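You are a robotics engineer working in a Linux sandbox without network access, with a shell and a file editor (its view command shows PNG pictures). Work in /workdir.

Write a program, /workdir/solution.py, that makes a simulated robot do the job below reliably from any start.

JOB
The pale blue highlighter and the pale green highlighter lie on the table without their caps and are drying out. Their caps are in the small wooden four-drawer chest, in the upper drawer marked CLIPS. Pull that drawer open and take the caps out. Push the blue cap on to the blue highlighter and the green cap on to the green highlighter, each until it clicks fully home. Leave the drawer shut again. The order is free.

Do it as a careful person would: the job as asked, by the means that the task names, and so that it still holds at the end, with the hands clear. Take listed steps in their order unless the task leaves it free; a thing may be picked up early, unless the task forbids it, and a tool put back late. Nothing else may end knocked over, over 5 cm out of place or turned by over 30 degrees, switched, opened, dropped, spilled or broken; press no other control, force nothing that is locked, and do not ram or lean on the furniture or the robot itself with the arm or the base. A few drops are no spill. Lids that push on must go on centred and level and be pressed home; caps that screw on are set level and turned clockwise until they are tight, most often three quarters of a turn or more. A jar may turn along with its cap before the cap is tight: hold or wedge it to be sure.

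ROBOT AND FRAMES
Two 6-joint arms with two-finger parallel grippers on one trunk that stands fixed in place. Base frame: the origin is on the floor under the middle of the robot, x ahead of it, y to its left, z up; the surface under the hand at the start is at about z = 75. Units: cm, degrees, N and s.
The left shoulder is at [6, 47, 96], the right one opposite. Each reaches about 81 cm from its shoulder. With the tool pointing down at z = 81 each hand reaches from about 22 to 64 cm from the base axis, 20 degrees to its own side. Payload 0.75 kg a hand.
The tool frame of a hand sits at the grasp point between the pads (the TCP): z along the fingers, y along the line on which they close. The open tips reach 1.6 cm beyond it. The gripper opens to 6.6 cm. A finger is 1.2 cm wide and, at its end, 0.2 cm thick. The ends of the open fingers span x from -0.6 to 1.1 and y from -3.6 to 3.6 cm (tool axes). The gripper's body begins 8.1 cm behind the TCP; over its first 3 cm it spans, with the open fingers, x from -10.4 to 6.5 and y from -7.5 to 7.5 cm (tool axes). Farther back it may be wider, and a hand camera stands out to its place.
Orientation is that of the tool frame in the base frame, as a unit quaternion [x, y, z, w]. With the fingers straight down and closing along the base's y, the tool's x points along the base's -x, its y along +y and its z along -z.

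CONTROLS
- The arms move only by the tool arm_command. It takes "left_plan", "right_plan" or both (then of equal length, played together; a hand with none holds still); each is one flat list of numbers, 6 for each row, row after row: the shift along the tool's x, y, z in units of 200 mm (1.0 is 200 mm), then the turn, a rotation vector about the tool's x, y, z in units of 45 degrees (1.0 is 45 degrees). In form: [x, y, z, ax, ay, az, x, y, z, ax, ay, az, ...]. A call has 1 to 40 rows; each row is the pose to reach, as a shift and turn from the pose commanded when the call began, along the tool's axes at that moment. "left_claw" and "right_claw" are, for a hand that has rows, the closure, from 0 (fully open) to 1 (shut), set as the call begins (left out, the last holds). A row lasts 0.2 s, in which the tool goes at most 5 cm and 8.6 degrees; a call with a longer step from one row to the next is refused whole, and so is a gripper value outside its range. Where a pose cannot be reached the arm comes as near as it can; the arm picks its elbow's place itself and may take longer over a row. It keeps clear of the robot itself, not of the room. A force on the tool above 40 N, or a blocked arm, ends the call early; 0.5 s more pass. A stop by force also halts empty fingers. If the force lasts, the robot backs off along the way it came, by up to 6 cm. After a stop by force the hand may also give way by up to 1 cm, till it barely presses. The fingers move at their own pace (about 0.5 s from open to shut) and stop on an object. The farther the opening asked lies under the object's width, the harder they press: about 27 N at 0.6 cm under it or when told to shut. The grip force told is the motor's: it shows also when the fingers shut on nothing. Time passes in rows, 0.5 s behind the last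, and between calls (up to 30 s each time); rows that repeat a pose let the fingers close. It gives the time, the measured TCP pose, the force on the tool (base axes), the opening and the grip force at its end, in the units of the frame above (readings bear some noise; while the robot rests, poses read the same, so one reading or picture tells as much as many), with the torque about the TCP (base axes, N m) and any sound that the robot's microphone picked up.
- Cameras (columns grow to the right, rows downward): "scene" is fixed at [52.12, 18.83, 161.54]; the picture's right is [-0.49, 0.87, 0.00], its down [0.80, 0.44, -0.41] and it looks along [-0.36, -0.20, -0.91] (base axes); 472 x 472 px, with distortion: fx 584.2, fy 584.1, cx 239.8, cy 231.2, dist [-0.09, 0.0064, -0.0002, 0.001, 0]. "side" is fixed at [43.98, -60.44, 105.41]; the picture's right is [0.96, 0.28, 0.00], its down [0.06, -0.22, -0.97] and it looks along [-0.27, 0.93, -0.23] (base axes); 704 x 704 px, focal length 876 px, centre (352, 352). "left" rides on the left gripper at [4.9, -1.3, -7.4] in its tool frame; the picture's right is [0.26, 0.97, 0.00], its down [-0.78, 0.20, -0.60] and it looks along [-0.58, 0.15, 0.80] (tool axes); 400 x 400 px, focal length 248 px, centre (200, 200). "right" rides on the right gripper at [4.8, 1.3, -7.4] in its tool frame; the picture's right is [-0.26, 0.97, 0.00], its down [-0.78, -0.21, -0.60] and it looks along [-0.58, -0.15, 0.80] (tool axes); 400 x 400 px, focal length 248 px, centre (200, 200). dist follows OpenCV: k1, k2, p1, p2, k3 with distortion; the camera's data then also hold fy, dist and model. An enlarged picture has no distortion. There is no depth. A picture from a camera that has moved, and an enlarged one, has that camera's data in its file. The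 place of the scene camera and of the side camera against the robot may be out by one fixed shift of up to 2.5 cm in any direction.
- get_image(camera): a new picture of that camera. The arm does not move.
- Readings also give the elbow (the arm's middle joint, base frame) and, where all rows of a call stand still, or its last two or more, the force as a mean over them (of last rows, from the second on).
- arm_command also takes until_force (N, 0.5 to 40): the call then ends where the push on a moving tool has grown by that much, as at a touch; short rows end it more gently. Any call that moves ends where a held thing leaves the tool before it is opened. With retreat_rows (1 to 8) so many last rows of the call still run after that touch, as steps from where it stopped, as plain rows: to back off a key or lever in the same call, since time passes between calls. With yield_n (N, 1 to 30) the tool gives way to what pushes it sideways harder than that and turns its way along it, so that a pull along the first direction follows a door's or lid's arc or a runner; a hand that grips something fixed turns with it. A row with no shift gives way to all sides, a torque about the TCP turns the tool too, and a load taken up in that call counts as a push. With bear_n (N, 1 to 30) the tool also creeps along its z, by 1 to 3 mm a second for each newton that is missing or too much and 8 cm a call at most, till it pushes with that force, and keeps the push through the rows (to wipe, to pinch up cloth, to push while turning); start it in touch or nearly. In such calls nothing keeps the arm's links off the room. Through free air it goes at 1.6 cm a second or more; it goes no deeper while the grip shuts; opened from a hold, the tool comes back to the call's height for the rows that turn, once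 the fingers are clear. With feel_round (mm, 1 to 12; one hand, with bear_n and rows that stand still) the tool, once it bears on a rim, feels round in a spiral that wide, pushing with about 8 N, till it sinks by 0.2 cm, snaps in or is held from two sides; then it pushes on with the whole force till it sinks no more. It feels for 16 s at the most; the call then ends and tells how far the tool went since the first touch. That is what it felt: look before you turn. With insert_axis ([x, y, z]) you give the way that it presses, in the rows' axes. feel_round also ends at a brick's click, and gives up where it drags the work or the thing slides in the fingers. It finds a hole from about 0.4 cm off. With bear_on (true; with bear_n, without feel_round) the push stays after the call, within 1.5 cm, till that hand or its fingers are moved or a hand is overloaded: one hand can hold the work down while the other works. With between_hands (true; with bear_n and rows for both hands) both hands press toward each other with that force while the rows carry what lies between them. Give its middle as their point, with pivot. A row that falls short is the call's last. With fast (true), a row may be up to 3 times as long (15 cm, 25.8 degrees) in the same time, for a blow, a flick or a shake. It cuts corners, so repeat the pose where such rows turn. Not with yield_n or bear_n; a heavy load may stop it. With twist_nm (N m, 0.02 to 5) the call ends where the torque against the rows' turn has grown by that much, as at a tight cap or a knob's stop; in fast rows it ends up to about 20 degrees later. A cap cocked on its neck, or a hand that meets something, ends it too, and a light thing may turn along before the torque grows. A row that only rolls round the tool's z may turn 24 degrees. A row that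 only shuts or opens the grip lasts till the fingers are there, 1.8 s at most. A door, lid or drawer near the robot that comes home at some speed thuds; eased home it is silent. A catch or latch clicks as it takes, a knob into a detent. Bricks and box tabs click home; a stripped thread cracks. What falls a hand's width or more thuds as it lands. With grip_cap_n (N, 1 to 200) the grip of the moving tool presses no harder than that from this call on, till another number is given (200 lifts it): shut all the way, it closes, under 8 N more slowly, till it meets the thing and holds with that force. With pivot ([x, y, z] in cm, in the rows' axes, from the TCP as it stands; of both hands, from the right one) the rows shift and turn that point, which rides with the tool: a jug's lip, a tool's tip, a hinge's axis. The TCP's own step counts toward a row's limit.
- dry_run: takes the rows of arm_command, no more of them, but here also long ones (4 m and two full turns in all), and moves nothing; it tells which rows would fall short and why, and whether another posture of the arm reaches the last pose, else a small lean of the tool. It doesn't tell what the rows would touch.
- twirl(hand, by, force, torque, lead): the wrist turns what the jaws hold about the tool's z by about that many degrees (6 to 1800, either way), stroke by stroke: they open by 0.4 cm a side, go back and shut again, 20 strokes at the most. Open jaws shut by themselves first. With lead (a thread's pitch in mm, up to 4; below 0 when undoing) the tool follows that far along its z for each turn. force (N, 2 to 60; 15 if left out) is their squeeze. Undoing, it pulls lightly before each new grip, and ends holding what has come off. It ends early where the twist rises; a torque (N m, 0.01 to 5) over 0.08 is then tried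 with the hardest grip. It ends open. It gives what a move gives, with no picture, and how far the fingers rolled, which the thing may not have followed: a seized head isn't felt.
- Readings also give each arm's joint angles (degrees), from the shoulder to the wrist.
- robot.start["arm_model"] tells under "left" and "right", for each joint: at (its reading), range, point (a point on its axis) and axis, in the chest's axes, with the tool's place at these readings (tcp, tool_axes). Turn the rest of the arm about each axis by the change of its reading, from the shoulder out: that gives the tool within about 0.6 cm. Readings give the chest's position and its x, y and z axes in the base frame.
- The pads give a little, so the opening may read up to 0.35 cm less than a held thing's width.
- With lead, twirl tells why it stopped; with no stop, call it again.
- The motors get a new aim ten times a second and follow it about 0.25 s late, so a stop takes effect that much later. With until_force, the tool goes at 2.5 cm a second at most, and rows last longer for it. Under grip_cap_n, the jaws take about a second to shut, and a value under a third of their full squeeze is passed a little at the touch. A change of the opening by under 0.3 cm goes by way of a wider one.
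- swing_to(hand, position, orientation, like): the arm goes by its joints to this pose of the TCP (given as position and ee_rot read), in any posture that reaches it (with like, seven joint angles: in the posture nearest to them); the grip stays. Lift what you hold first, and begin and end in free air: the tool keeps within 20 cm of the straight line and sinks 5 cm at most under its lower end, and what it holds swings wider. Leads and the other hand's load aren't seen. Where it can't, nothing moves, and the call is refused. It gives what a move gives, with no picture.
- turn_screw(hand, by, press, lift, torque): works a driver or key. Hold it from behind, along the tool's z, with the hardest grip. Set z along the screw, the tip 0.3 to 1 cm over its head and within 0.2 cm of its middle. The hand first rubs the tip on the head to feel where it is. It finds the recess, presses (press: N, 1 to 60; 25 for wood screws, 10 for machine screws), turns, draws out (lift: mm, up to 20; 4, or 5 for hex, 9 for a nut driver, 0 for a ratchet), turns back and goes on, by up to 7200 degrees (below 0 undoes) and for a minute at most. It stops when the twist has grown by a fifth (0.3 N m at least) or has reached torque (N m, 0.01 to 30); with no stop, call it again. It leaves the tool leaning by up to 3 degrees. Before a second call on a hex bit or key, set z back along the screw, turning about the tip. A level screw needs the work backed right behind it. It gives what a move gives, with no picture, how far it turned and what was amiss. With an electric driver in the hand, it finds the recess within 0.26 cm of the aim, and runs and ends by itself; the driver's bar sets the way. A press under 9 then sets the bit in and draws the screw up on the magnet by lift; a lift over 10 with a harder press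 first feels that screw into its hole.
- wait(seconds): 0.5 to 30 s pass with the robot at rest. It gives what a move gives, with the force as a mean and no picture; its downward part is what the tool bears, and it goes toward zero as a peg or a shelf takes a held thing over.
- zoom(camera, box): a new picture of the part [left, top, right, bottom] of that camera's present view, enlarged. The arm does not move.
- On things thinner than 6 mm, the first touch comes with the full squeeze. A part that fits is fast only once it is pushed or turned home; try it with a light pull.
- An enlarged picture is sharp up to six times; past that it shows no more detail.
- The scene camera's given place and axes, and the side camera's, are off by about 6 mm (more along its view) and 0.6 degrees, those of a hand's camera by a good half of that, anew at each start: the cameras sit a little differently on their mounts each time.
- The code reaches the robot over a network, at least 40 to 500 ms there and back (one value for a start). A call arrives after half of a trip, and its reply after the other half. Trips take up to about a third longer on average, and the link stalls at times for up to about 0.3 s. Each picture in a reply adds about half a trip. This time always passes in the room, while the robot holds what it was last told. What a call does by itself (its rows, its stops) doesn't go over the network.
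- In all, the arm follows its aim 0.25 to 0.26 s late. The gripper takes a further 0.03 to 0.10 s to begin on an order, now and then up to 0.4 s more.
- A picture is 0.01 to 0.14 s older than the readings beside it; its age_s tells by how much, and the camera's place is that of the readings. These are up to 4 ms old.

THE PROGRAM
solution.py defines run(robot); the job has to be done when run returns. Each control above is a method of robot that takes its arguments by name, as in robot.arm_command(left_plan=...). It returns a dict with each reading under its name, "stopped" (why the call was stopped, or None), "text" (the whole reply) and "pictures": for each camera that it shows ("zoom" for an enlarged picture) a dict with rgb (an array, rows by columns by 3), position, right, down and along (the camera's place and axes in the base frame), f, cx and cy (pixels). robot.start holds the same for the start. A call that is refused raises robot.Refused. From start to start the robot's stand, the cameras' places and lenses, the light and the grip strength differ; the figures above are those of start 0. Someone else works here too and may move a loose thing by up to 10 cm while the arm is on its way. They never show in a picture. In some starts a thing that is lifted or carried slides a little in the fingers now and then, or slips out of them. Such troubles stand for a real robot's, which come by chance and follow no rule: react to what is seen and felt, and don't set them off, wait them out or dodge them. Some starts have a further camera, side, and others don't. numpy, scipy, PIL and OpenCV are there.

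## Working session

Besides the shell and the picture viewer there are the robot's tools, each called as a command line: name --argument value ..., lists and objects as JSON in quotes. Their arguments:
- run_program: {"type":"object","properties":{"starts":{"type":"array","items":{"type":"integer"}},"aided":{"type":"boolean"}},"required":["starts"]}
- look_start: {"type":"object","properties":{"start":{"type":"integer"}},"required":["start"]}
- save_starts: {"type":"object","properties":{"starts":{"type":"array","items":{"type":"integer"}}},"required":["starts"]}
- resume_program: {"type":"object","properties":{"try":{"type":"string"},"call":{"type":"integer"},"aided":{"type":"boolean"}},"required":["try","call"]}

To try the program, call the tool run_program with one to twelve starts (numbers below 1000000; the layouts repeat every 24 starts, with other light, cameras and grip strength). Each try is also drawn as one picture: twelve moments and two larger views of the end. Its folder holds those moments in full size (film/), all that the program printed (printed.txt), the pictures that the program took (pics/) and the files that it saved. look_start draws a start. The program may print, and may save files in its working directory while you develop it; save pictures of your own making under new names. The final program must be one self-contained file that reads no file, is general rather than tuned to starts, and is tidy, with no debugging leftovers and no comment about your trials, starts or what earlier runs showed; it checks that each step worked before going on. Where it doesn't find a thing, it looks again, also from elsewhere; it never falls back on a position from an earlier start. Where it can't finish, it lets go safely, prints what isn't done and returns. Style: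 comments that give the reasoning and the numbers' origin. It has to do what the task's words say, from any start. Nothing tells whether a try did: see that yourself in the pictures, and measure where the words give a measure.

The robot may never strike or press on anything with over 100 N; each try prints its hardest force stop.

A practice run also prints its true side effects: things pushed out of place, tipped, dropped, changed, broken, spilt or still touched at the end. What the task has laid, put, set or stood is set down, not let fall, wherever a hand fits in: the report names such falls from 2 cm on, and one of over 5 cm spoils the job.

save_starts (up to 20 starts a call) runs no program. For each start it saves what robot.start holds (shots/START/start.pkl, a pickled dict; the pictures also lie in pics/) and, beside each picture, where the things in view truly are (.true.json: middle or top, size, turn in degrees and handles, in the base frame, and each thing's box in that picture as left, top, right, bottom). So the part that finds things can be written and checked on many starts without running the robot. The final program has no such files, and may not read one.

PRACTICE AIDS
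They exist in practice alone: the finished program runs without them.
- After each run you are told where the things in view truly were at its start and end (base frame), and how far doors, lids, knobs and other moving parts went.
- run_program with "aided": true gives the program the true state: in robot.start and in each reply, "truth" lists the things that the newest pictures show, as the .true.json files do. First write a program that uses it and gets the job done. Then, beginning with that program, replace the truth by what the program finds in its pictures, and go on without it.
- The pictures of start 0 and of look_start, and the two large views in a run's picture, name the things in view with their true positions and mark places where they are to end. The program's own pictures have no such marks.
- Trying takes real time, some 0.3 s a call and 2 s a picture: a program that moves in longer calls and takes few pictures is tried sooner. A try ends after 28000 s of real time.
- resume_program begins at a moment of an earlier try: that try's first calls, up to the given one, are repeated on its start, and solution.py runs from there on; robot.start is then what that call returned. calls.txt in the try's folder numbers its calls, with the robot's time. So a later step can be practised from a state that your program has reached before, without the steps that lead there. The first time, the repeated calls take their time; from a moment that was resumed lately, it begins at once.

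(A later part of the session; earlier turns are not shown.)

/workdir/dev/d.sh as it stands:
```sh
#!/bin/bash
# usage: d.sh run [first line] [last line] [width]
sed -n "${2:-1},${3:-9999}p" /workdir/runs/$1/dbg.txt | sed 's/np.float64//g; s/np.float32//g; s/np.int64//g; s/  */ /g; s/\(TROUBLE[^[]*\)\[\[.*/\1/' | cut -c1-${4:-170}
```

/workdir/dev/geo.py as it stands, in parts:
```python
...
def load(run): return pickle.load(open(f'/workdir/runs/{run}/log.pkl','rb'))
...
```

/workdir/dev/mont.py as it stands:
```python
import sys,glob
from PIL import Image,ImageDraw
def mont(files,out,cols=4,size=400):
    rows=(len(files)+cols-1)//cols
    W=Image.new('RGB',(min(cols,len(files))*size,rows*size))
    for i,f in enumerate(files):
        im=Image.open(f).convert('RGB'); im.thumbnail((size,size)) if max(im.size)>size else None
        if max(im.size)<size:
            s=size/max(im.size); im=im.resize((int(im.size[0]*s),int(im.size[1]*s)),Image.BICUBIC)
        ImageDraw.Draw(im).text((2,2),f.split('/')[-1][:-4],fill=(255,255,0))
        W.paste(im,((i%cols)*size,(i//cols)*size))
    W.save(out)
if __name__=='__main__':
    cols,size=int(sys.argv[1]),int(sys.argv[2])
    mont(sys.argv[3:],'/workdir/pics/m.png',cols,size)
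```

```bash
cd /workdir; dev/d.sh 025_start13 1 9999 200 | grep -v "miss\|joint" | sed -n '16,110p'
```

```text
[45 t=57] table right 4 False [ 42.58 -11.81 75.98] [ 0.07 1. -0.01] 0.94 52 -0.18
[45 t=57] grip right (((0.0), (30.0), (0.0)), (0.79)) 3.4
[45 t=57] travel right 3.0 [(7.5)]
[48 t=62] track [ 33.48 -13.79 76.63] 0.99 101 0.07
[51 t=65] track [ 33.49 -13.17 75.67] 0.28 130 -0.01
[52 t=68] TROUBLE it is no longer where it was seen 
[54 t=69] travel right 3.0 [(10.3)]
[57 t=72] table right 1 False [40.46 -5.21 76.22] [ 0.06 1. -0.01] 0.94 63 0.08
[57 t=72] table right 4 False [ 42.6 -12.58 76.13] [ 0.08 1. -0.01] 0.98 55 -0.15
[57 t=72] travel right 3.0 [(11.3)]
[60 t=77] travel right 3.0 [(11.2)]
[63 t=82] table right 1 False [39.76 -4.65 75.6 ] [ 0.01 1. -0.05] 0.83 70 0.11
[63 t=82] table right 4 False [ 42.42 -12.18 76.1 ] [0.04 1. 0.01] 0.96 52 -0.15
[63 t=82] travel right 3.0 [(14.9)]
[66 t=88] travel right 2.5 [(2.8)]
[69 t=93] table right 4 False [ 41.21 -12.69 75.55] [0.08 1. 0.01] 1.0 46 -0.14
[69 t=93] table right 4 False [39.12 -6.28 76.13] [0.08 1. 0. ] 1.0 52 0.08
[69 t=93] grip right (((0.0), (30.0), (0.0)), (0.71)) 3.4
[69 t=93] travel right 2.6 [(2.9)]
[72 t=99] track [40.83 -7.78 77.32] 0.93 76 0.03
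[75 t=102] track [41.11 -7.67 76.61] 1.0 131 0.05
[78 t=106] track [41.18 -7.91 76.44] 1.0 153 0.02
[81 t=108] track [41.28 -8.15 76.28] 0.99 157 0.03
[84 t=111] track [41.33 -8.13 76.24] 0.99 162 0.03
[85 t=113] shut 1.37
[86 t=114] travel left 3.0 [(3.7)]
[89 t=120] chest [37.58 12.21 74.7 -0.2 0.98 -0.7 ] 10.69 0.73
[90 t=120] cap [ 7.44 -0.12 10.1 ] [0.02 0.01 1. ] 0.98 0.02
[90 t=120] cap [ 7.35 -3.91 10.26] [0.02 0.02 1. ] 0.9 -0.19
[91 t=120] examine [-0.04 0.01 -0.02] [0. 0.02 1. ] -91 [0.76 0.7 0.73 0.69 0.56 0.55 0.64 0.51 0.78]
[91 t=120] grip left (((180.0), (15.0), (-10.0)), (0.5)) 2.4
[91 t=120] travel left 2.4 [(2.7)]
[94 t=129] track [34.97 5.89 84.93] 0.86 135 0.05
[97 t=133] track [35.22 5.67 84.51] 0.65 178 0.11
[100 t=136] track [35.26 5.92 84.71] 0.77 240 0.04
[103 t=138] track [35.34 5.88 84.68] 0.81 233 0.14
[104 t=141] shut 1.37
[107 t=144] held left [-0.07 0.01 -0.05 -1.28 8.44 -5.24] [0.56] [0.78] [156]
[108 t=144] held right [ 0. 0.04 -0.14 0.53 -0.88 0.31] [0.84] [0.83] [279]
[108 t=144] meet [ -7. -25. 13. 0. 35. 4.]
[108 t=144] travel right 1.6 [(1.9)]
[109 t=151] travel left 0.8 [(1.1)]
[112 t=159] held left [ 0.07 -0.01 -0.23 0.14 -3.74 1.86] [0.92] [0.93] [153]
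[113 t=159] held right [ 0.01 0. 0.04 -0.52 -0.09 -0.64] [0.83] [0.83] [275]
[114 t=159] greet [-2.78 1. -0.55 0.14 0.2 6.09] [0.71] [397]
[142 t=207] SOUND heard snap
[142 t=207] force 6
[150 t=218] travel left 3.0 [(6.1)]
[151 t=225] travel right 0.4 [(0.7)]
[154 t=228] held right [ 0.03 -0. 0.02 1.54 -1.39 1. ] [0.86] [0.86] [371]
[159 t=236] put 2.4 [-0.05 -0.09 0.18 0.24 0.09 -0.47]
[162 t=241] travel right 3.0 [(4.2)]
[165 t=244] table right 4 False [ 42.68 -11.85 75.97] [ 0.08 1. -0.01] 0.94 53 -0.17
[165 t=244] table right 1 True [ 40.11 -10.89 76.8 ] [ 0. -0. 1.] 0.77 13 0.07
[165 t=244] travel right 3.0 [(12.3)]
[168 t=249] travel right 3.0 [(12.5)]
[171 t=254] table right 1 False [39.87 -4.69 76.11] [-0.02 -1. -0. ] 1.0 64 0.13
[171 t=254] table right 4 False [ 42.52 -12.22 76.19] [0.05 1. 0.01] 0.98 54 -0.15
[171 t=254] laid [-1.5 2.7 -0.19]
[171 t=254] grip right (((205.0), (30.0), (0.0)), (0.71)) 3.4
[171 t=254] travel right 3.0 [(3.6)]
[174 t=262] track [40.45 -6.19 76.86] 0.99 133 0.08
[177 t=265] track [40.77 -6.52 76.75] 0.98 183 0.09
[180 t=268] track [40.84 -6.7 76.65] 1.0 189 0.08
[183 t=271] track [40.95 -7.03 76.5 ] 1.0 162 0.08
[186 t=273] track [41.01 -7.05 76.52] 1.0 145 0.08
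[189 t=276] track [41.08 -7.04 76.55] 1.0 185 0.08
[190 t=278] shut 1.37
[191 t=279] travel right -6.6 []
[191 t=279] TROUBLE there is no free way for the right arm 
[193 t=281] travel right -6.6 []
[193 t=281] TROUBLE there is no free way for the right arm 
[195 t=283] travel right -6.6 []
[195 t=283] TROUBLE there is no free way for the right arm 
[197 t=285] travel right -6.6 []
[197 t=285] TROUBLE there is no free way for the right arm 
[199 t=287] travel right -6.6 []
[199 t=287] TROUBLE there is no free way for the right arm 
[201 t=289] travel right -6.6 []
[201 t=289] TROUBLE there is no free way for the right arm 
[203 t=291] travel right -6.6 []
[203 t=291] TROUBLE there is no free way for the right arm 
[205 t=293] travel right -6.6 []
[205 t=293] TROUBLE there is no free way for the right arm 
[207 t=295] travel right -6.6 []
[207 t=295] TROUBLE there is no free way for the right arm 
[207 t=295] travel right 0.3 [(0.6)]
[210 t=298] held right [-0.24 0.02 -0.25 1.92 2.44 1.05] [0.84] [0.91] [300]
[212 t=303] put 0.6 [-0.02 -0.01 1.66 0.06 -0.25 -0.05]
[215 t=307] travel right 3.0 [(3.3)]
[218 t=310] table right 1 False [40.42 -5.32 76.44] [-0.43 0.9 0.03] 1.0 65 0.1
[218 t=310] table right 4 False [ 44.88 -15.64 76.13] [-0.06 1. 0. ] 0.98 49 -0.1
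[218 t=310] grip right (((0.0), (30.0), (0.0)), (0.74)) 3.4
[218 t=310] travel right 3.0 [(9.1)]
[221 t=315] track [ 46.12 -16.8 76.8 ] 0.97 109 -0.06
```

```bash
cd /workdir; dev/d.sh 025_start15 1 9999 200 | grep -v "miss\|travel" | sed -n '10,80p'
```

```text
[46 t=66] table right 4 False [33.81 -5.85 75.42] [-0.07 1. 0. ] 1.0 48 0.08
[46 t=66] grip right (((0.0), (30.0), (0.0)), (0.74)) 3.4
[49 t=73] track [32.48 -4.31 75.49] 1.0 105 0.07
[52 t=77] track [32.53 -3.96 75.57] 1.0 139 0.04
[55 t=80] track [32.49 -3.81 75.57] 0.99 160 0.06
[58 t=84] track [32.43 -3.69 75.52] 0.98 161 0.1
[59 t=86] shut 1.4
[63 t=93] chest [37.62 23.09 74.88 0.52 0.74 5.42] 10.82 0.85
[64 t=93] cap [ 7.42 -0.15 10.02] [0.01 0. 1. ] 1.0 0.08
[64 t=93] cap [ 7.37 -4.05 10.14] [ 0.01 -0. 1. ] 0.98 -0.19
[65 t=93] examine [ 0.11 -0.09 -0.37] [ 0.01 -0. 1. ] 91 [0.91 0.82 0.59 0.55 0.54 0.45 0.38 0.45 0.87]
[65 t=93] grip left (((0.0), (15.0), (-14.0)), (0.56)) 3.4
[68 t=103] track [34.96 15.67 84.59] 0.85 156 0.1
[71 t=107] track [35.07 15.76 84.59] 0.85 196 0.11
[74 t=111] track [35.19 15.8 84.6 ] 0.84 270 0.12
[77 t=114] track [35.25 15.84 84.63] 0.83 270 0.14
[78 t=117] shut 1.38
[81 t=121] held left [-0.08 0.01 -0.11 1. 2.6 -1.28] [0.72] [0.77] [156]
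[82 t=121] held right [ 0.07 0.01 -0.15 0.73 -0.81 0.25] [0.81] [0.71] [321]
[82 t=121] meet [-10. -31. 13. 0. 35. 4.]
[86 t=137] held left [ 0.02 -0.02 -0.14 -0.08 -1.27 -0.31] [0.78] [0.78] [153]
[87 t=137] held right [ 0. 0.01 0.01 -0.42 -0.15 -0.04] [0.89] [0.84] [323]
[88 t=137] greet [ 1.03 -0.6 -0.92 1.38 2.47 1.01] [0.65] [425]
[92 t=158] joint [ 1.96 0.55 3.28 -1.35 -0.89 -1.19] [0.88 0.61 0.56 0.79] [320 127 165 136] s [0.85 0.12 0.36] [1.03 0.62 1.59] TRUE [1.83 0.08 3.36] -92/54 80/53
[96 t=163] TROUBLE lost [0.88 0.39 0.51 0.81]
[97 t=167] TROUBLE the cameras have lost sight of pen or cap 
[101 t=171] held left [-0.02 0.03 0.08 -0.57 0.67 -0.74] [0.78] [0.83] [149]
[102 t=171] held right [-0.02 -0.01 0.13 0.1 1.01 0.22] [0.87] [0.94] [324]
[102 t=171] meet [ -7. -25. 15. 10. 35. 4.]
[106 t=181] held left [ 0.02 0. -0.07 -0.2 -0.7 0.04] [0.8] [0.8] [147]
[107 t=181] held right [ 0.01 0.02 -0.13 0.02 0.22 0.19] [0.88] [0.87] [321]
[108 t=181] greet [ 1.42 -0.73 -1.66 -0.18 8.1 -2.22] [0.7] [363]
[112 t=202] joint [ 3.2 -0.24 2.32 -0.04 -1.89 0.29] [0.89 0.78 0.87 0.84] [308 134 157 138] s [0.12 0.36 1.46] [ 0.34 0.82 -0.58] TRUE [ 3.14 -1.26 2.33] -78/55 97/54
[116 t=208] joint [ 0.12 -0.26 3.06 -0.25 0.14 -1.01] [0.92 0.84 0.77 0.75] [318 82 276 152] s [-0.25 0.05 -0.05] [ 0.18 -0.35 1.2 ] TRUE [ 0.08 -1.33 3.06] -78/55 97/55
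[120 t=212] joint [ 0.34 0.11 2.38 1.06 -1.75 -0.08] [0.92 0.83 0.88 0.7 ] [304 119 219 144] s [0.08 0. 0. ] [-0.48 0.55 0.13] TRUE [ 0.24 -0.98 2.42] -78/55 99/55
[124 t=216] joint [ 0.16 0.02 2.53 -0.22 -0.45 0.69] [0.91 0.79 0.86 0.72] [304 109 202 144] s [ 0.04 -0.08 0.04] [ 0.05 0.17 -0.36] TRUE [ 0.1 -1.03 2.61] -78/55 100/56
[130 t=223] joint [ 0.04 -0.03 1.37 0. 0.78 -0.63] [0.91 0.83 0.91 0.85] [278 139 211 136] s [0.04 0.32 0.24] [ 0.19 -1. 0.15] TRUE [ 0.06 -0.99 1.38] -78/55 99/57
[134 t=228] joint [-0.07 0.02 0.56 0.07 -0.33 -0.52] [0.95 0.66 0.85 0.87] [191 101 166 148] s [-0.08 -0.24 -0.24] [ 0.15 0.18 -0.42] TRUE [-0.11 -0.85 0.56] -78/55 100/56
[138 t=232] joint [-0.01 0.04 0.06 -0.08 1.18 -0.32] [0.97 0.78 0.75 0.84] [187 123 153 151] s [0.04 0. 0.12] [-0.07 -0.42 -0.36] TRUE [-0.12 -0.81 0.21] -78/55 101/56
[140 t=237] SOUND heard snap
[140 t=237] force 6
[144 t=241] joint [ 0.02 0.01 -0.08 -0.79 0.97 -0.31] [0.93 0.77 0.85 0.89] [164 134 135 139] s [ 0. 0. -0.04] [ 0.1 0.07 -0.09] TRUE [ 0.03 -0.96 0.06] -77/55 101/56
[152 t=260] held right [-0.02 -0.01 0.02 1.02 -2.42 0.2 ] [0.85] [0.87] [417]
[157 t=270] put 2.4 [-0.02 -0.17 0.17 0.33 -0.07 -0.17]
[163 t=279] table right 1 False [33.62 -5.25 75.19] [ 0.03 -1. 0. ] 1.0 61 0.07
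[163 t=279] table right 4 False [43.55 -4.89 75.82] [-0.09 1. -0.01] 1.0 51 -0.17
[163 t=279] laid [ 1.27 -2.29 -0.31]
[163 t=279] grip right (((0.0), (0.0), (0.0)), (0.98)) 3.4
[166 t=291] track [33.22 -4.11 75.7 ] 1.0 140 0.08
[169 t=295] track [33.19 -3.03 75.54] 0.91 189 0.06
[172 t=299] track [33.22 -3.9 75.55] 0.99 204 0.08
[175 t=302] track [33.02 -3.87 75.55] 0.98 199 0.09
[178 t=305] track [33.06 -3.79 75.55] 0.95 210 0.09
[181 t=308] track [33.11 -3.88 75.53] 0.99 214 0.09
[182 t=310] shut 1.38
[188 t=323] held right [ 0. 0.01 -0.19 -1.02 -2.38 -0.7 ] [0.89] [0.83] [394]
[193 t=333] put 2.4 [ 0.17 0.08 0.33 0.36 -0.34 -0.03]
[199 t=342] table right 1 False [33.19 -4.81 75.19] [-0.03 1. -0. ] 1.0 60 0.06
[199 t=342] table right 4 False [43.56 -4.92 75.86] [-0.09 1. -0. ] 1.0 50 -0.17
[199 t=342] laid [ 0.84 -1.84 -0.32]
[202 t=347] table right 1 False [33.24 -4.8 75.2 ] [-0.02 1. -0. ] 1.0 60 0.06
[202 t=347] table right 4 False [43.61 -4.94 75.85] [-0.09 1. -0.01] 1.0 51 -0.17
[202 t=347] grip right (((0.0), (30.0), (0.0)), (0.71)) 3.4
[205 t=353] track [42.69 -4.42 75.42] 1.0 105 -0.14
[208 t=357] track [42.61 -4.09 75.42] 1.0 140 -0.16
[211 t=360] track [42.57 -3.94 75.41] 0.99 160 -0.17
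[214 t=364] track [42.52 -3.8 75.4 ] 0.98 165 -0.15
[217 t=367] track [42.51 -3.82 75.38] 0.98 164 -0.17
[218 t=369] shut 1.38
[222 t=374] chest [37.57 23.06 74.83 0.43 0.88 5.31] 10.86 0.94
[223 t=374] cap [ 7.51 -4.16 10.14] [0.02 0. 1. ] 0.98 -0.2
```

```bash
cd /workdir; cat > dev/tr.py <<'E'
import pickle,sys
st,log=pickle.load(open(f'/workdir/runs/{sys.argv[1]}/log.pkl','rb')); last={}
for i,(k,a,r) in enumerate(log):
    T=[(t['name'][-3:],tuple(t['centre']),t.get('yaw'),t.get('tilt')) for t in r.get('truth',[]) or [] if 'highl' in t['name'] and t['centre'][2]<float(sys.argv[2] if len(sys.argv)>2 else 78)]
    new=[t for t in T if t not in last.get('s',set())]
    if new: print(i+1,new); last.setdefault('s',set()).update(new)
E
python3 dev/tr.py 025_start13; ls runs/025_start13/dbg | grep "pen\|held" | tr '\n' ' '; D=runs/025_start13/dbg; python3 dev/mont.py 4 420 $(ls $D/*pen.jpg | sed -n '3p;5p;8p;10p;11p;13p') $(ls $D/*held.jpg | sed -n '5,6p') runs/025_start13/film/*{06,07,08,09}*.png
```

```text
1 [('ter', (33.0, -14.4, 75.6), -90.0, 90), ('ter', (43.0, -14.4, 75.6), -90.0, 90)]
49 [('ter', (37.6, -10.4, 75.6), -1.0, 90)]
50 [('ter', (40.4, -8.0, 75.6), -16.0, 90)]
85 [('ter', (40.4, -8.0, 75.6), -174.0, 90)]
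155 [('ter', (40.2, -8.1, 77.0), -157.0, 89), ('cap', (40.0, -2.7, 77.1), 14.0, 89)]
156 [('ter', (40.2, -8.1, 76.5), -155.0, 89), ('cap', (40.0, -2.7, 76.6), 15.0, 89)]
157 [('ter', (40.1, -8.1, 75.9), -155.0, 89), ('cap', (40.0, -2.7, 76.0), 15.0, 89)]
158 [('ter', (40.2, -8.0, 75.6), -171.0, 90), ('cap', (40.0, -2.7, 75.7), 6.0, 90)]
159 [('cap', (40.0, -2.6, 75.7), 6.0, 90)]
160 [('ter', (40.2, -8.0, 75.6), -173.0, 90), ('cap', (40.1, -2.6, 75.6), 6.0, 90)]
161 [('ter', (40.2, -8.0, 75.6), 1.0, 90), ('cap', (40.1, -2.6, 75.6), 2.0, 90)]
187 [('ter', (40.3, -8.0, 75.6), 2.0, 90)]
190 [('ter', (40.5, -8.3, 75.7), 25.0, 90), ('ter', (45.5, -17.4, 75.6), -121.0, 90), ('cap', (37.8, -3.6, 75.7), -159.0, 90)]
193 [('ter', (40.5, -8.5, 77.9), 33.0, 90), ('cap', (37.8, -3.9, 77.9), -145.0, 90)]
194 [('ter', (40.4, -8.6, 77.8), 33.0, 90), ('cap', (37.7, -4.0, 77.8), -145.0, 90)]
195 [('ter', (40.4, -8.7, 77.5), 34.0, 90), ('cap', (37.6, -4.0, 77.5), -143.0, 90)]
196 [('ter', (40.3, -8.7, 77.5), 35.0, 90), ('cap', (37.6, -4.1, 77.4), -143.0, 90)]
197 [('ter', (40.2, -8.8, 77.2), 35.0, 90), ('cap', (37.5, -4.1, 77.1), -142.0, 90)]
198 [('cap', (37.5, -4.2, 77.1), -142.0, 90)]
199 [('ter', (40.1, -8.9, 76.9), 36.0, 91), ('cap', (37.4, -4.2, 76.8), -142.0, 91)]
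200 [('ter', (40.1, -8.9, 76.8), 36.0, 91), ('cap', (37.4, -4.3, 76.8), -141.0, 91)]
201 [('ter', (40.0, -9.0, 76.5), 37.0, 91), ('cap', (37.3, -4.4, 76.4), -141.0, 91)]
203 [('ter', (39.9, -9.1, 76.2), 37.0, 91), ('cap', (37.2, -4.5, 76.1), -140.0, 91)]
205 [('ter', (39.8, -9.2, 75.9), 38.0, 91), ('cap', (37.1, -4.6, 75.8), -140.0, 91)]
207 [('ter', (39.7, -9.3, 75.7), 38.0, 91), ('cap', (37.0, -4.7, 75.6), -141.0, 91)]
208 [('ter', (40.2, -8.6, 77.7), 32.0, 90), ('cap', (37.5, -3.9, 77.7), -147.0, 90)]
209 [('ter', (40.2, -8.5, 77.8), 32.0, 90), ('cap', (37.6, -3.9, 77.8), -147.0, 90)]
211 [('ter', (40.4, -8.0, 77.3), 95.0, 92), ('cap', (37.7, -3.3, 77.1), -49.0, 92)]
212 [('ter', (40.4, -8.0, 77.2), 104.0, 92), ('cap', (37.8, -3.3, 77.0), -40.0, 92)]
213 [('ter', (40.4, -8.0, 77.2), 105.0, 92), ('cap', (37.8, -3.3, 77.0), -39.0, 92)]
214 [('ter', (40.5, -8.1, 75.6), 30.0, 90), ('ter', (45.5, -17.4, 75.6), -96.0, 90), ('cap', (37.9, -3.4, 75.6), 30.0, 90)]
237 [('ter', (45.4, -17.4, 75.6), -43.0, 90)]
321 [('ter', (45.6, -17.4, 77.4), -105.0, 89), ('cap', (44.7, -12.1, 77.5), 23.0, 89)]
322 [('ter', (45.5, -17.4, 76.9), -102.0, 89), ('cap', (44.6, -12.1, 77.0), 25.0, 89)]
323 [('ter', (45.5, -17.4, 76.3), -97.0, 89), ('cap', (44.6, -12.1, 76.4), 26.0, 89)]
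324 [('ter', (40.4, -8.1, 75.6), 29.0, 90), ('ter', (45.4, -17.4, 75.7), -88.0, 89), ('cap', (44.5, -12.1, 75.8), 26.0, 89), ('cap', (37.9, -3.4, 75.6), 29.0, 90)]
325 [('ter', (45.5, -17.3, 75.6), -160.0, 90), ('cap', (44.6, -12.0, 75.6), 13.0, 90)]
326 [('ter', (45.6, -17.2, 75.6), -167.0, 90), ('cap', (44.7, -12.0, 75.6), 13.0, 90)]
327 [('ter', (45.6, -17.2, 75.6), -168.0, 90), ('cap', (44.7, -11.9, 75.6), 13.0, 90)]
328 [('ter', (45.6, -17.2, 75.6), 9.0, 90), ('cap', (44.7, -11.9, 75.6), 10.0, 90)]
024_pen.jpg 025_pen.jpg 028_pen.jpg 029_pen.jpg 030_pen.jpg 031_pen.jpg 032_pen.jpg 033_pen.jpg 064_held.jpg 065_held.jpg 066_held.jpg 067_held.jpg 083_held.jpg 084_pen.jpg 085_pen.jpg 086_pen.jpg 087_pen.jpg 094_held.jpg 095_pen.jpg 096_pen.jpg 129_held.jpg 130_held.jpg 131_held.jpg 132_held.jpg 152_held.jpg 153_pen.jpg 154_pen.jpg 
```

View /workdir/pics/m.png

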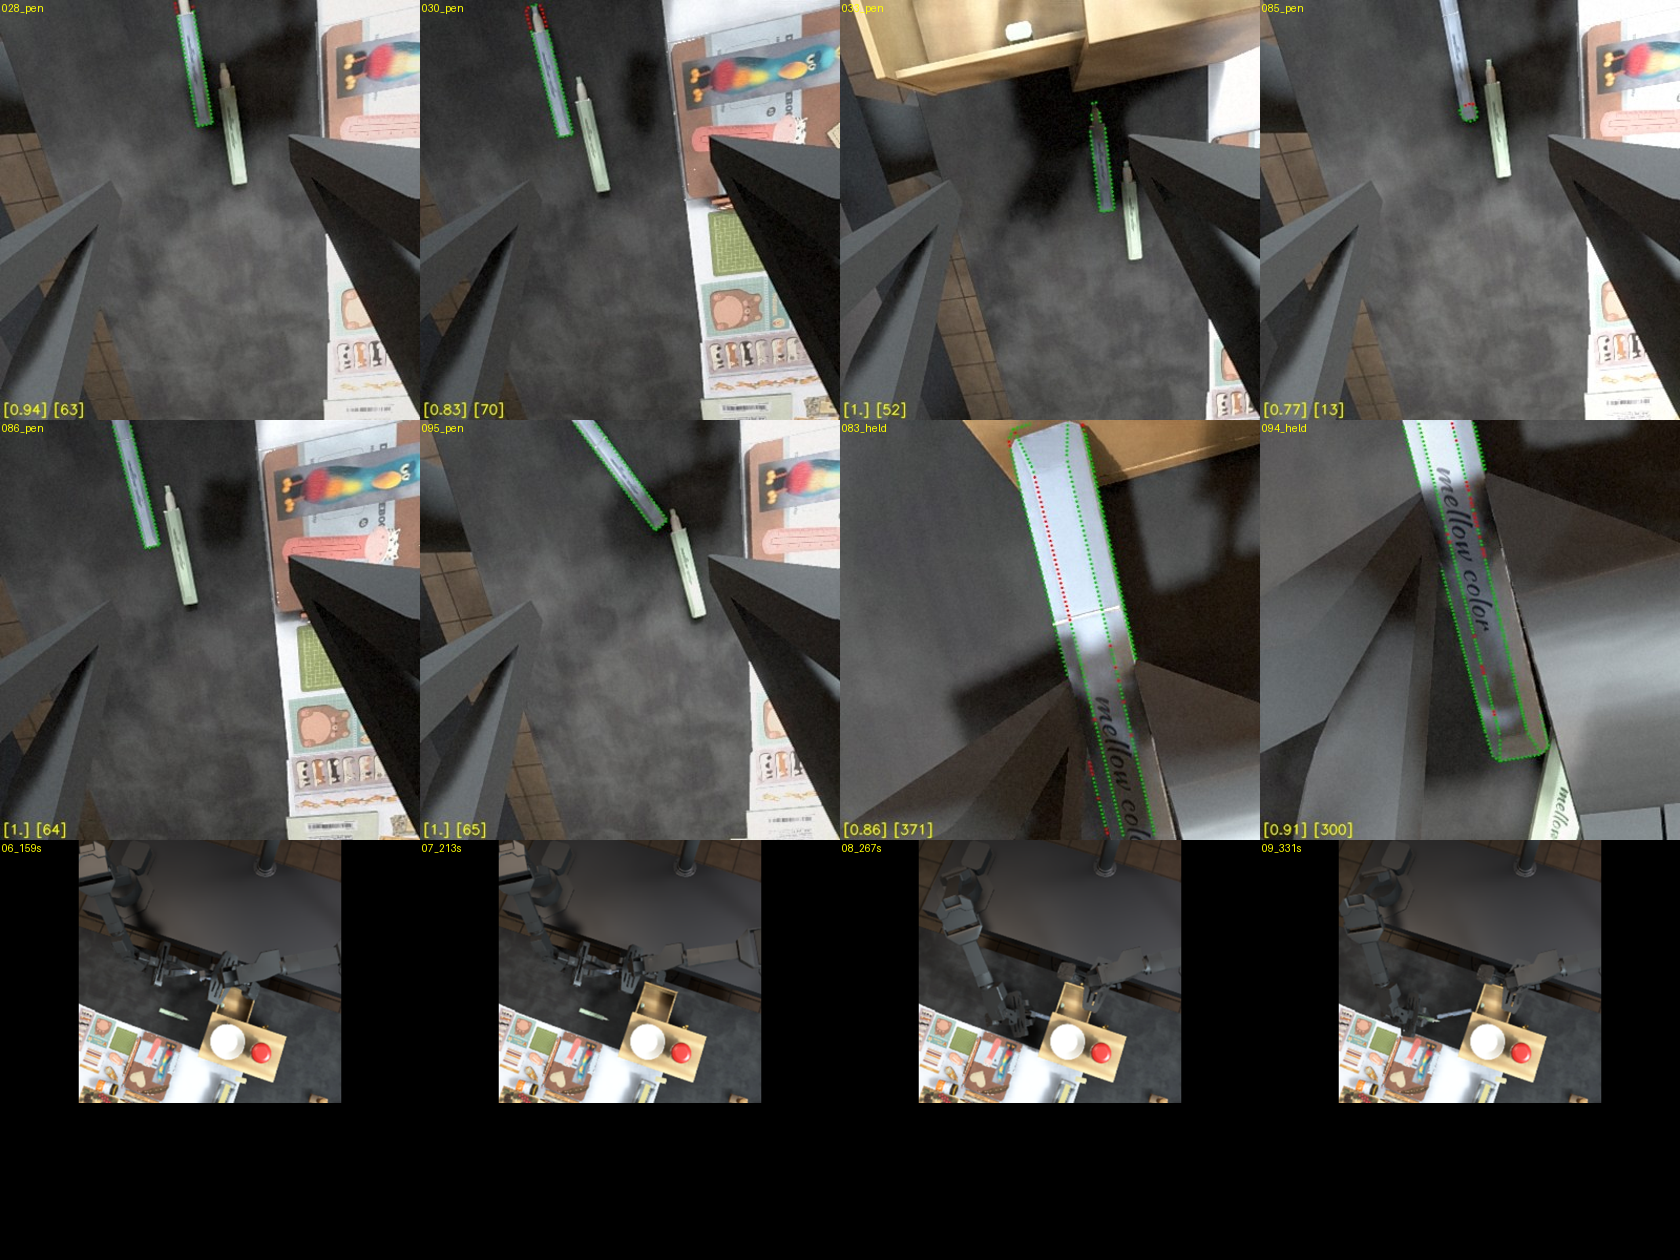

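```bash
cd /workdir; D=runs/025_start15/dbg; ls $D | grep "greet\|joint" | head -12 | tr '\n' ' '; python3 dev/mont.py 4 420 $(ls $D/*greet.jpg $D/*joint.jpg | sort | head -8); grep -h "joint" runs/025_start{1,13,14,16,17}/dbg.txt | sed 's/  */ /g' | awk '{k=$0; sub(/.* s \[/,"s [",k)} {print}' | grep -n "" | cut -c1-150 | awk -F: 'NR<=0'; grep -h -A2 "greet" runs/025_*/dbg.txt | sed 's/  */ /g' | cut -c1-200
```

```text
059_greet.jpg 060_joint.jpg 061_joint.jpg 062_joint.jpg 063_joint.jpg 068_greet.jpg 069_joint.jpg 070_joint.jpg 071_joint.jpg 072_joint.jpg 073_joint.jpg 074_joint.jpg [87 t=118] greet [-0.72 -0.69 -2.23 -3.9 6.68 2.76] [0.72] [389]
[91 t=136] joint [ 2.1 0.47 3.15 -0.1 -1.55 -0.06] [0.88 0.99 0.87 0.88] [305 136 143 162] s [1.21 0.36 0.97] [-0.91 1.05 -0.49] TRUE [ 2.03 -0.47 3.33] -85/57 93/56
[95 t=140] joint [ 0.04 -0.16 3.3 -0.62 -0.96 -2.52] [0.81 0.88 0.92 0.82] [281 77 255 183] s [-0.25 -0.1 0.05] [0.53 0.41 1.76] TRUE [-0. -1.06 3.37] -85/57 92/57
--
[225 t=295] greet [-0.59 -0.27 -0.92 2.35 6.6 1.77] [0.82] [331]
[229 t=306] TROUBLE slid? [0.82 0.38 0.76 0.4 ]
[230 t=306] held left [ 0.08 0.17 -0.53 0.03 -6.9 -1. ] [0.39] [0.7] [169]
--
[114 t=159] greet [-2.78 1. -0.55 0.14 0.2 6.09] [0.71] [397]
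[118 t=181] joint [ 0.74 0.18 4.01 0.7 -1.29 -1.38] [0.87 0.98 0.68 0.87] [283 42 130 133] s [ 0.36 0.12 -0.61] [-0.94 2.17 1.46] TRUE [0.87 0.05 4.08] -80/56 97/56
[122 t=185] joint [-0.29 0.14 3.22 0.47 -0.18 1.46] [0.85 0.93 0.8 0.89] [281 72 163 156] s [ 0. 0.05 -0.05] [-0.4 1. -1.7] TRUE [-0.24 0.02 3.44] -80/56 98/58
--
[272 t=380] greet [-2.74 0.55 -1.48 -1.74 -0.7 6.31] [0.67] [295]
[276 t=399] joint [ 1.66 0.46 3.34 2.02 -1.08 -1.24] [0.9 0.78 0.75 0.84] [278 114 191 142] s [0.49 0.49 0.36] [-1.45 1.16 1.04] TRUE [1.73 0.63 3.49] -82/55 92/55
[280 t=403] joint [ 0.03 -0.03 3.24 -0.43 -0.2 1.13] [0.91 0.85 0.8 0.81] [276 75 158 158] s [-0.05 0. -0.05] [-0.01 -0.04 -1.3 ] TRUE [0.08 0.21 3.45] -82/55 94/56
--
[90 t=113] greet [-0.39 -0.22 0.71 0.58 4.5 2.68] [0.8] [368]
[94 t=126] joint [ 0.84 0.41 3.66 1. -4.73 0.83] [0.82 0.87 0.85 0.82] [314 91 188 122] s [ 0.61 0.24 -0.73] [-1.47 4.7 -0.78] TRUE [0.86 0.22 3.76] -87/54 92/50
[98 t=130] joint [ 0.11 0.33 3.14 0.15 -0.6 -0.65] [0.88 0.89 0.82 0.81] [312 99 209 138] s [0.15 0.05 0. ] [0.04 0.71 0.81] TRUE [0.16 0.18 3.31] -87/54 91/54
--
[201 t=261] greet [-0.83 -0.47 -0.06 -2.98 3.72 2.74] [0.81] [462]
[205 t=272] joint [ 1.45 0.77 3.28 0.7 -2.12 -1.43] [0.93 0.86 0.88 0.83] [316 124 192 144] s [0.85 0.61 0.24] [-0.66 1.75 1.02] TRUE [1.36 0.85 3.41] -88/55 87/53
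[209 t=275] joint [ 0.4 -0.15 3.22 -0.06 -0.52 0.09] [0.93 0.92 0.9 0.83] [312 84 208 158] s [-0.1 -0.05 0.05] [-0.01 0.28 0.18] TRUE [ 0.37 -0.1 3.43] -88/55 90/54
--
[88 t=137] greet [ 1.03 -0.6 -0.92 1.38 2.47 1.01] [0.65] [425]
[92 t=158] joint [ 1.96 0.55 3.28 -1.35 -0.89 -1.19] [0.88 0.61 0.56 0.79] [320 127 165 136] s [0.85 0.12 0.36] [1.03 0.62 1.59] TRUE [1.83 0.08 3.36] -92/54 80/53
[96 t=163] TROUBLE lost [0.88 0.39 0.51 0.81]
--
[108 t=181] greet [ 1.42 -0.73 -1.66 -0.18 8.1 -2.22] [0.7] [363]
[112 t=202] joint [ 3.2 -0.24 2.32 -0.04 -1.89 0.29] [0.89 0.78 0.87 0.84] [308 134 157 138] s [0.12 0.36 1.46] [ 0.34 0.82 -0.58] TRUE [ 3.14 -1.26 2.33] -78/55 97/54
[116 t=208] joint [ 0.12 -0.26 3.06 -0.25 0.14 -1.01] [0.92 0.84 0.77 0.75] [318 82 276 152] s [-0.25 0.05 -0.05] [ 0.18 -0.35 1.2 ] TRUE [ 0.08 -1.33 3.06] -78/55 97/55
--
[247 t=414] greet [ 1.24 -0.57 -1.14 -0.6 8.42 -1.34] [0.83] [383]
[251 t=427] joint [ 2.06 -0.06 3.14 -0.34 -0.5 0.31] [0.9 0.69 0.88 0.77] [315 129 153 150] s [0.36 0. 0.85] [ 0.03 0.63 -0.78] TRUE [ 2.01 -0.8 3.3 ] -90/54 86/54
[255 t=432] joint [-0.04 -0.18 3.19 -0.25 -0.49 -1.46] [0.93 0.82 0.87 0.75] [319 80 278 154] s [-0.2 0.05 -0.05] [0.17 0.09 0.94] TRUE [-0.13 -0.97 3.25] -90/54 85/54
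--
[93 t=118] greet [ 0.44 0.2 -0.15 4.8 -1.46 -6.53] [0.65] [431]
[97 t=137] joint [ 1.08 -0.45 4.32 -1.4 1.44 -0.98] [0.87 0.51 0.54 0.8 ] [264 59 224 141] s [-0.61 -0.24 -0.73] [ 1.42 -0.93 1.45] TRUE [ 0.73 -0.75 4.94] -92/55 90/53
[101 t=140] joint [-0.01 -0.32 3.64 0.21 -1.73 0.55] [0.85 0.67 0.47 0.77] [268 66 261 152] s [-0.25 -0.2 -0.4 ] [-0.11 1.16 -0.1 ] TRUE [-0.03 -0.22 3.64] -92/55 91/52
--
[227 t=291] greet [ 0.44 -0.5 -2.41 2.64 -6.22 -3.69] [0.71] [377]
[231 t=310] joint [ 2.61 -0.57 2.86 -0.92 0.4 -0.32] [0.89 0.72 0.77 0.72] [269 126 191 134] s [-0.61 0.12 1.58] [ 0.81 -0.68 -0.29] TRUE [ 2.41 -0.36 3.29] -91/54 89/53
[235 t=314] joint [ 0.01 0.36 3.48 0.98 -2.95 1.29] [0.88 0.78 0.88 0.77] [270 92 193 141] s [ 0.3 -0.1 -0.25] [-0.92 2.35 -0.68] TRUE [0.08 0.43 3.63] -91/54 89/52
--
[105 t=135] greet [ 1.53 -0.4 -0.69 -1.34 3.5 1.03] [0.77] [380]
[109 t=146] joint [ 2.18 0. 3.13 -0.31 3.61 -0.08] [0.87 0.74 0.71 0.72] [285 159 154 136] s [0.24 0.24 1.09] [-0.05 -3.2 -0.45] TRUE [2.09 0.05 3.27] -82/52 95/56
[113 t=151] joint [-0.1 -0.15 3.29 0.37 -0.54 0.4 ] [0.88 0.79 0.67 0.72] [281 94 242 152] s [-0.15 0.05 0.05] [-1.03 0.27 -0.67] TRUE [-0.02 -0.19 3.54] -82/52 95/53
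--
[205 t=273] greet [ 1.8 -0.51 -0.67 -0.79 3.72 1.93] [0.73] [414]
[209 t=292] joint [ 2.44 -0.3 2.73 0.3 3.72 2.18] [0.83 0.71 0.86 0.77] [282 125 146 135] s [0. 0.36 1.21] [-0.83 -2.87 -2.11] TRUE [ 2.4 -0.25 2.86] -83/52 100/56
[213 t=296] joint [ 0.11 -0.13 3.2 0.4 -0.6 -0.84] [0.87 0.91 0.85 0.75] [280 118 246 138] s [-0.1 0.1 0. ] [-0.01 -0.58 1.1 ] TRUE [ 0.06 -0.02 3.27] -83/52 97/52
```

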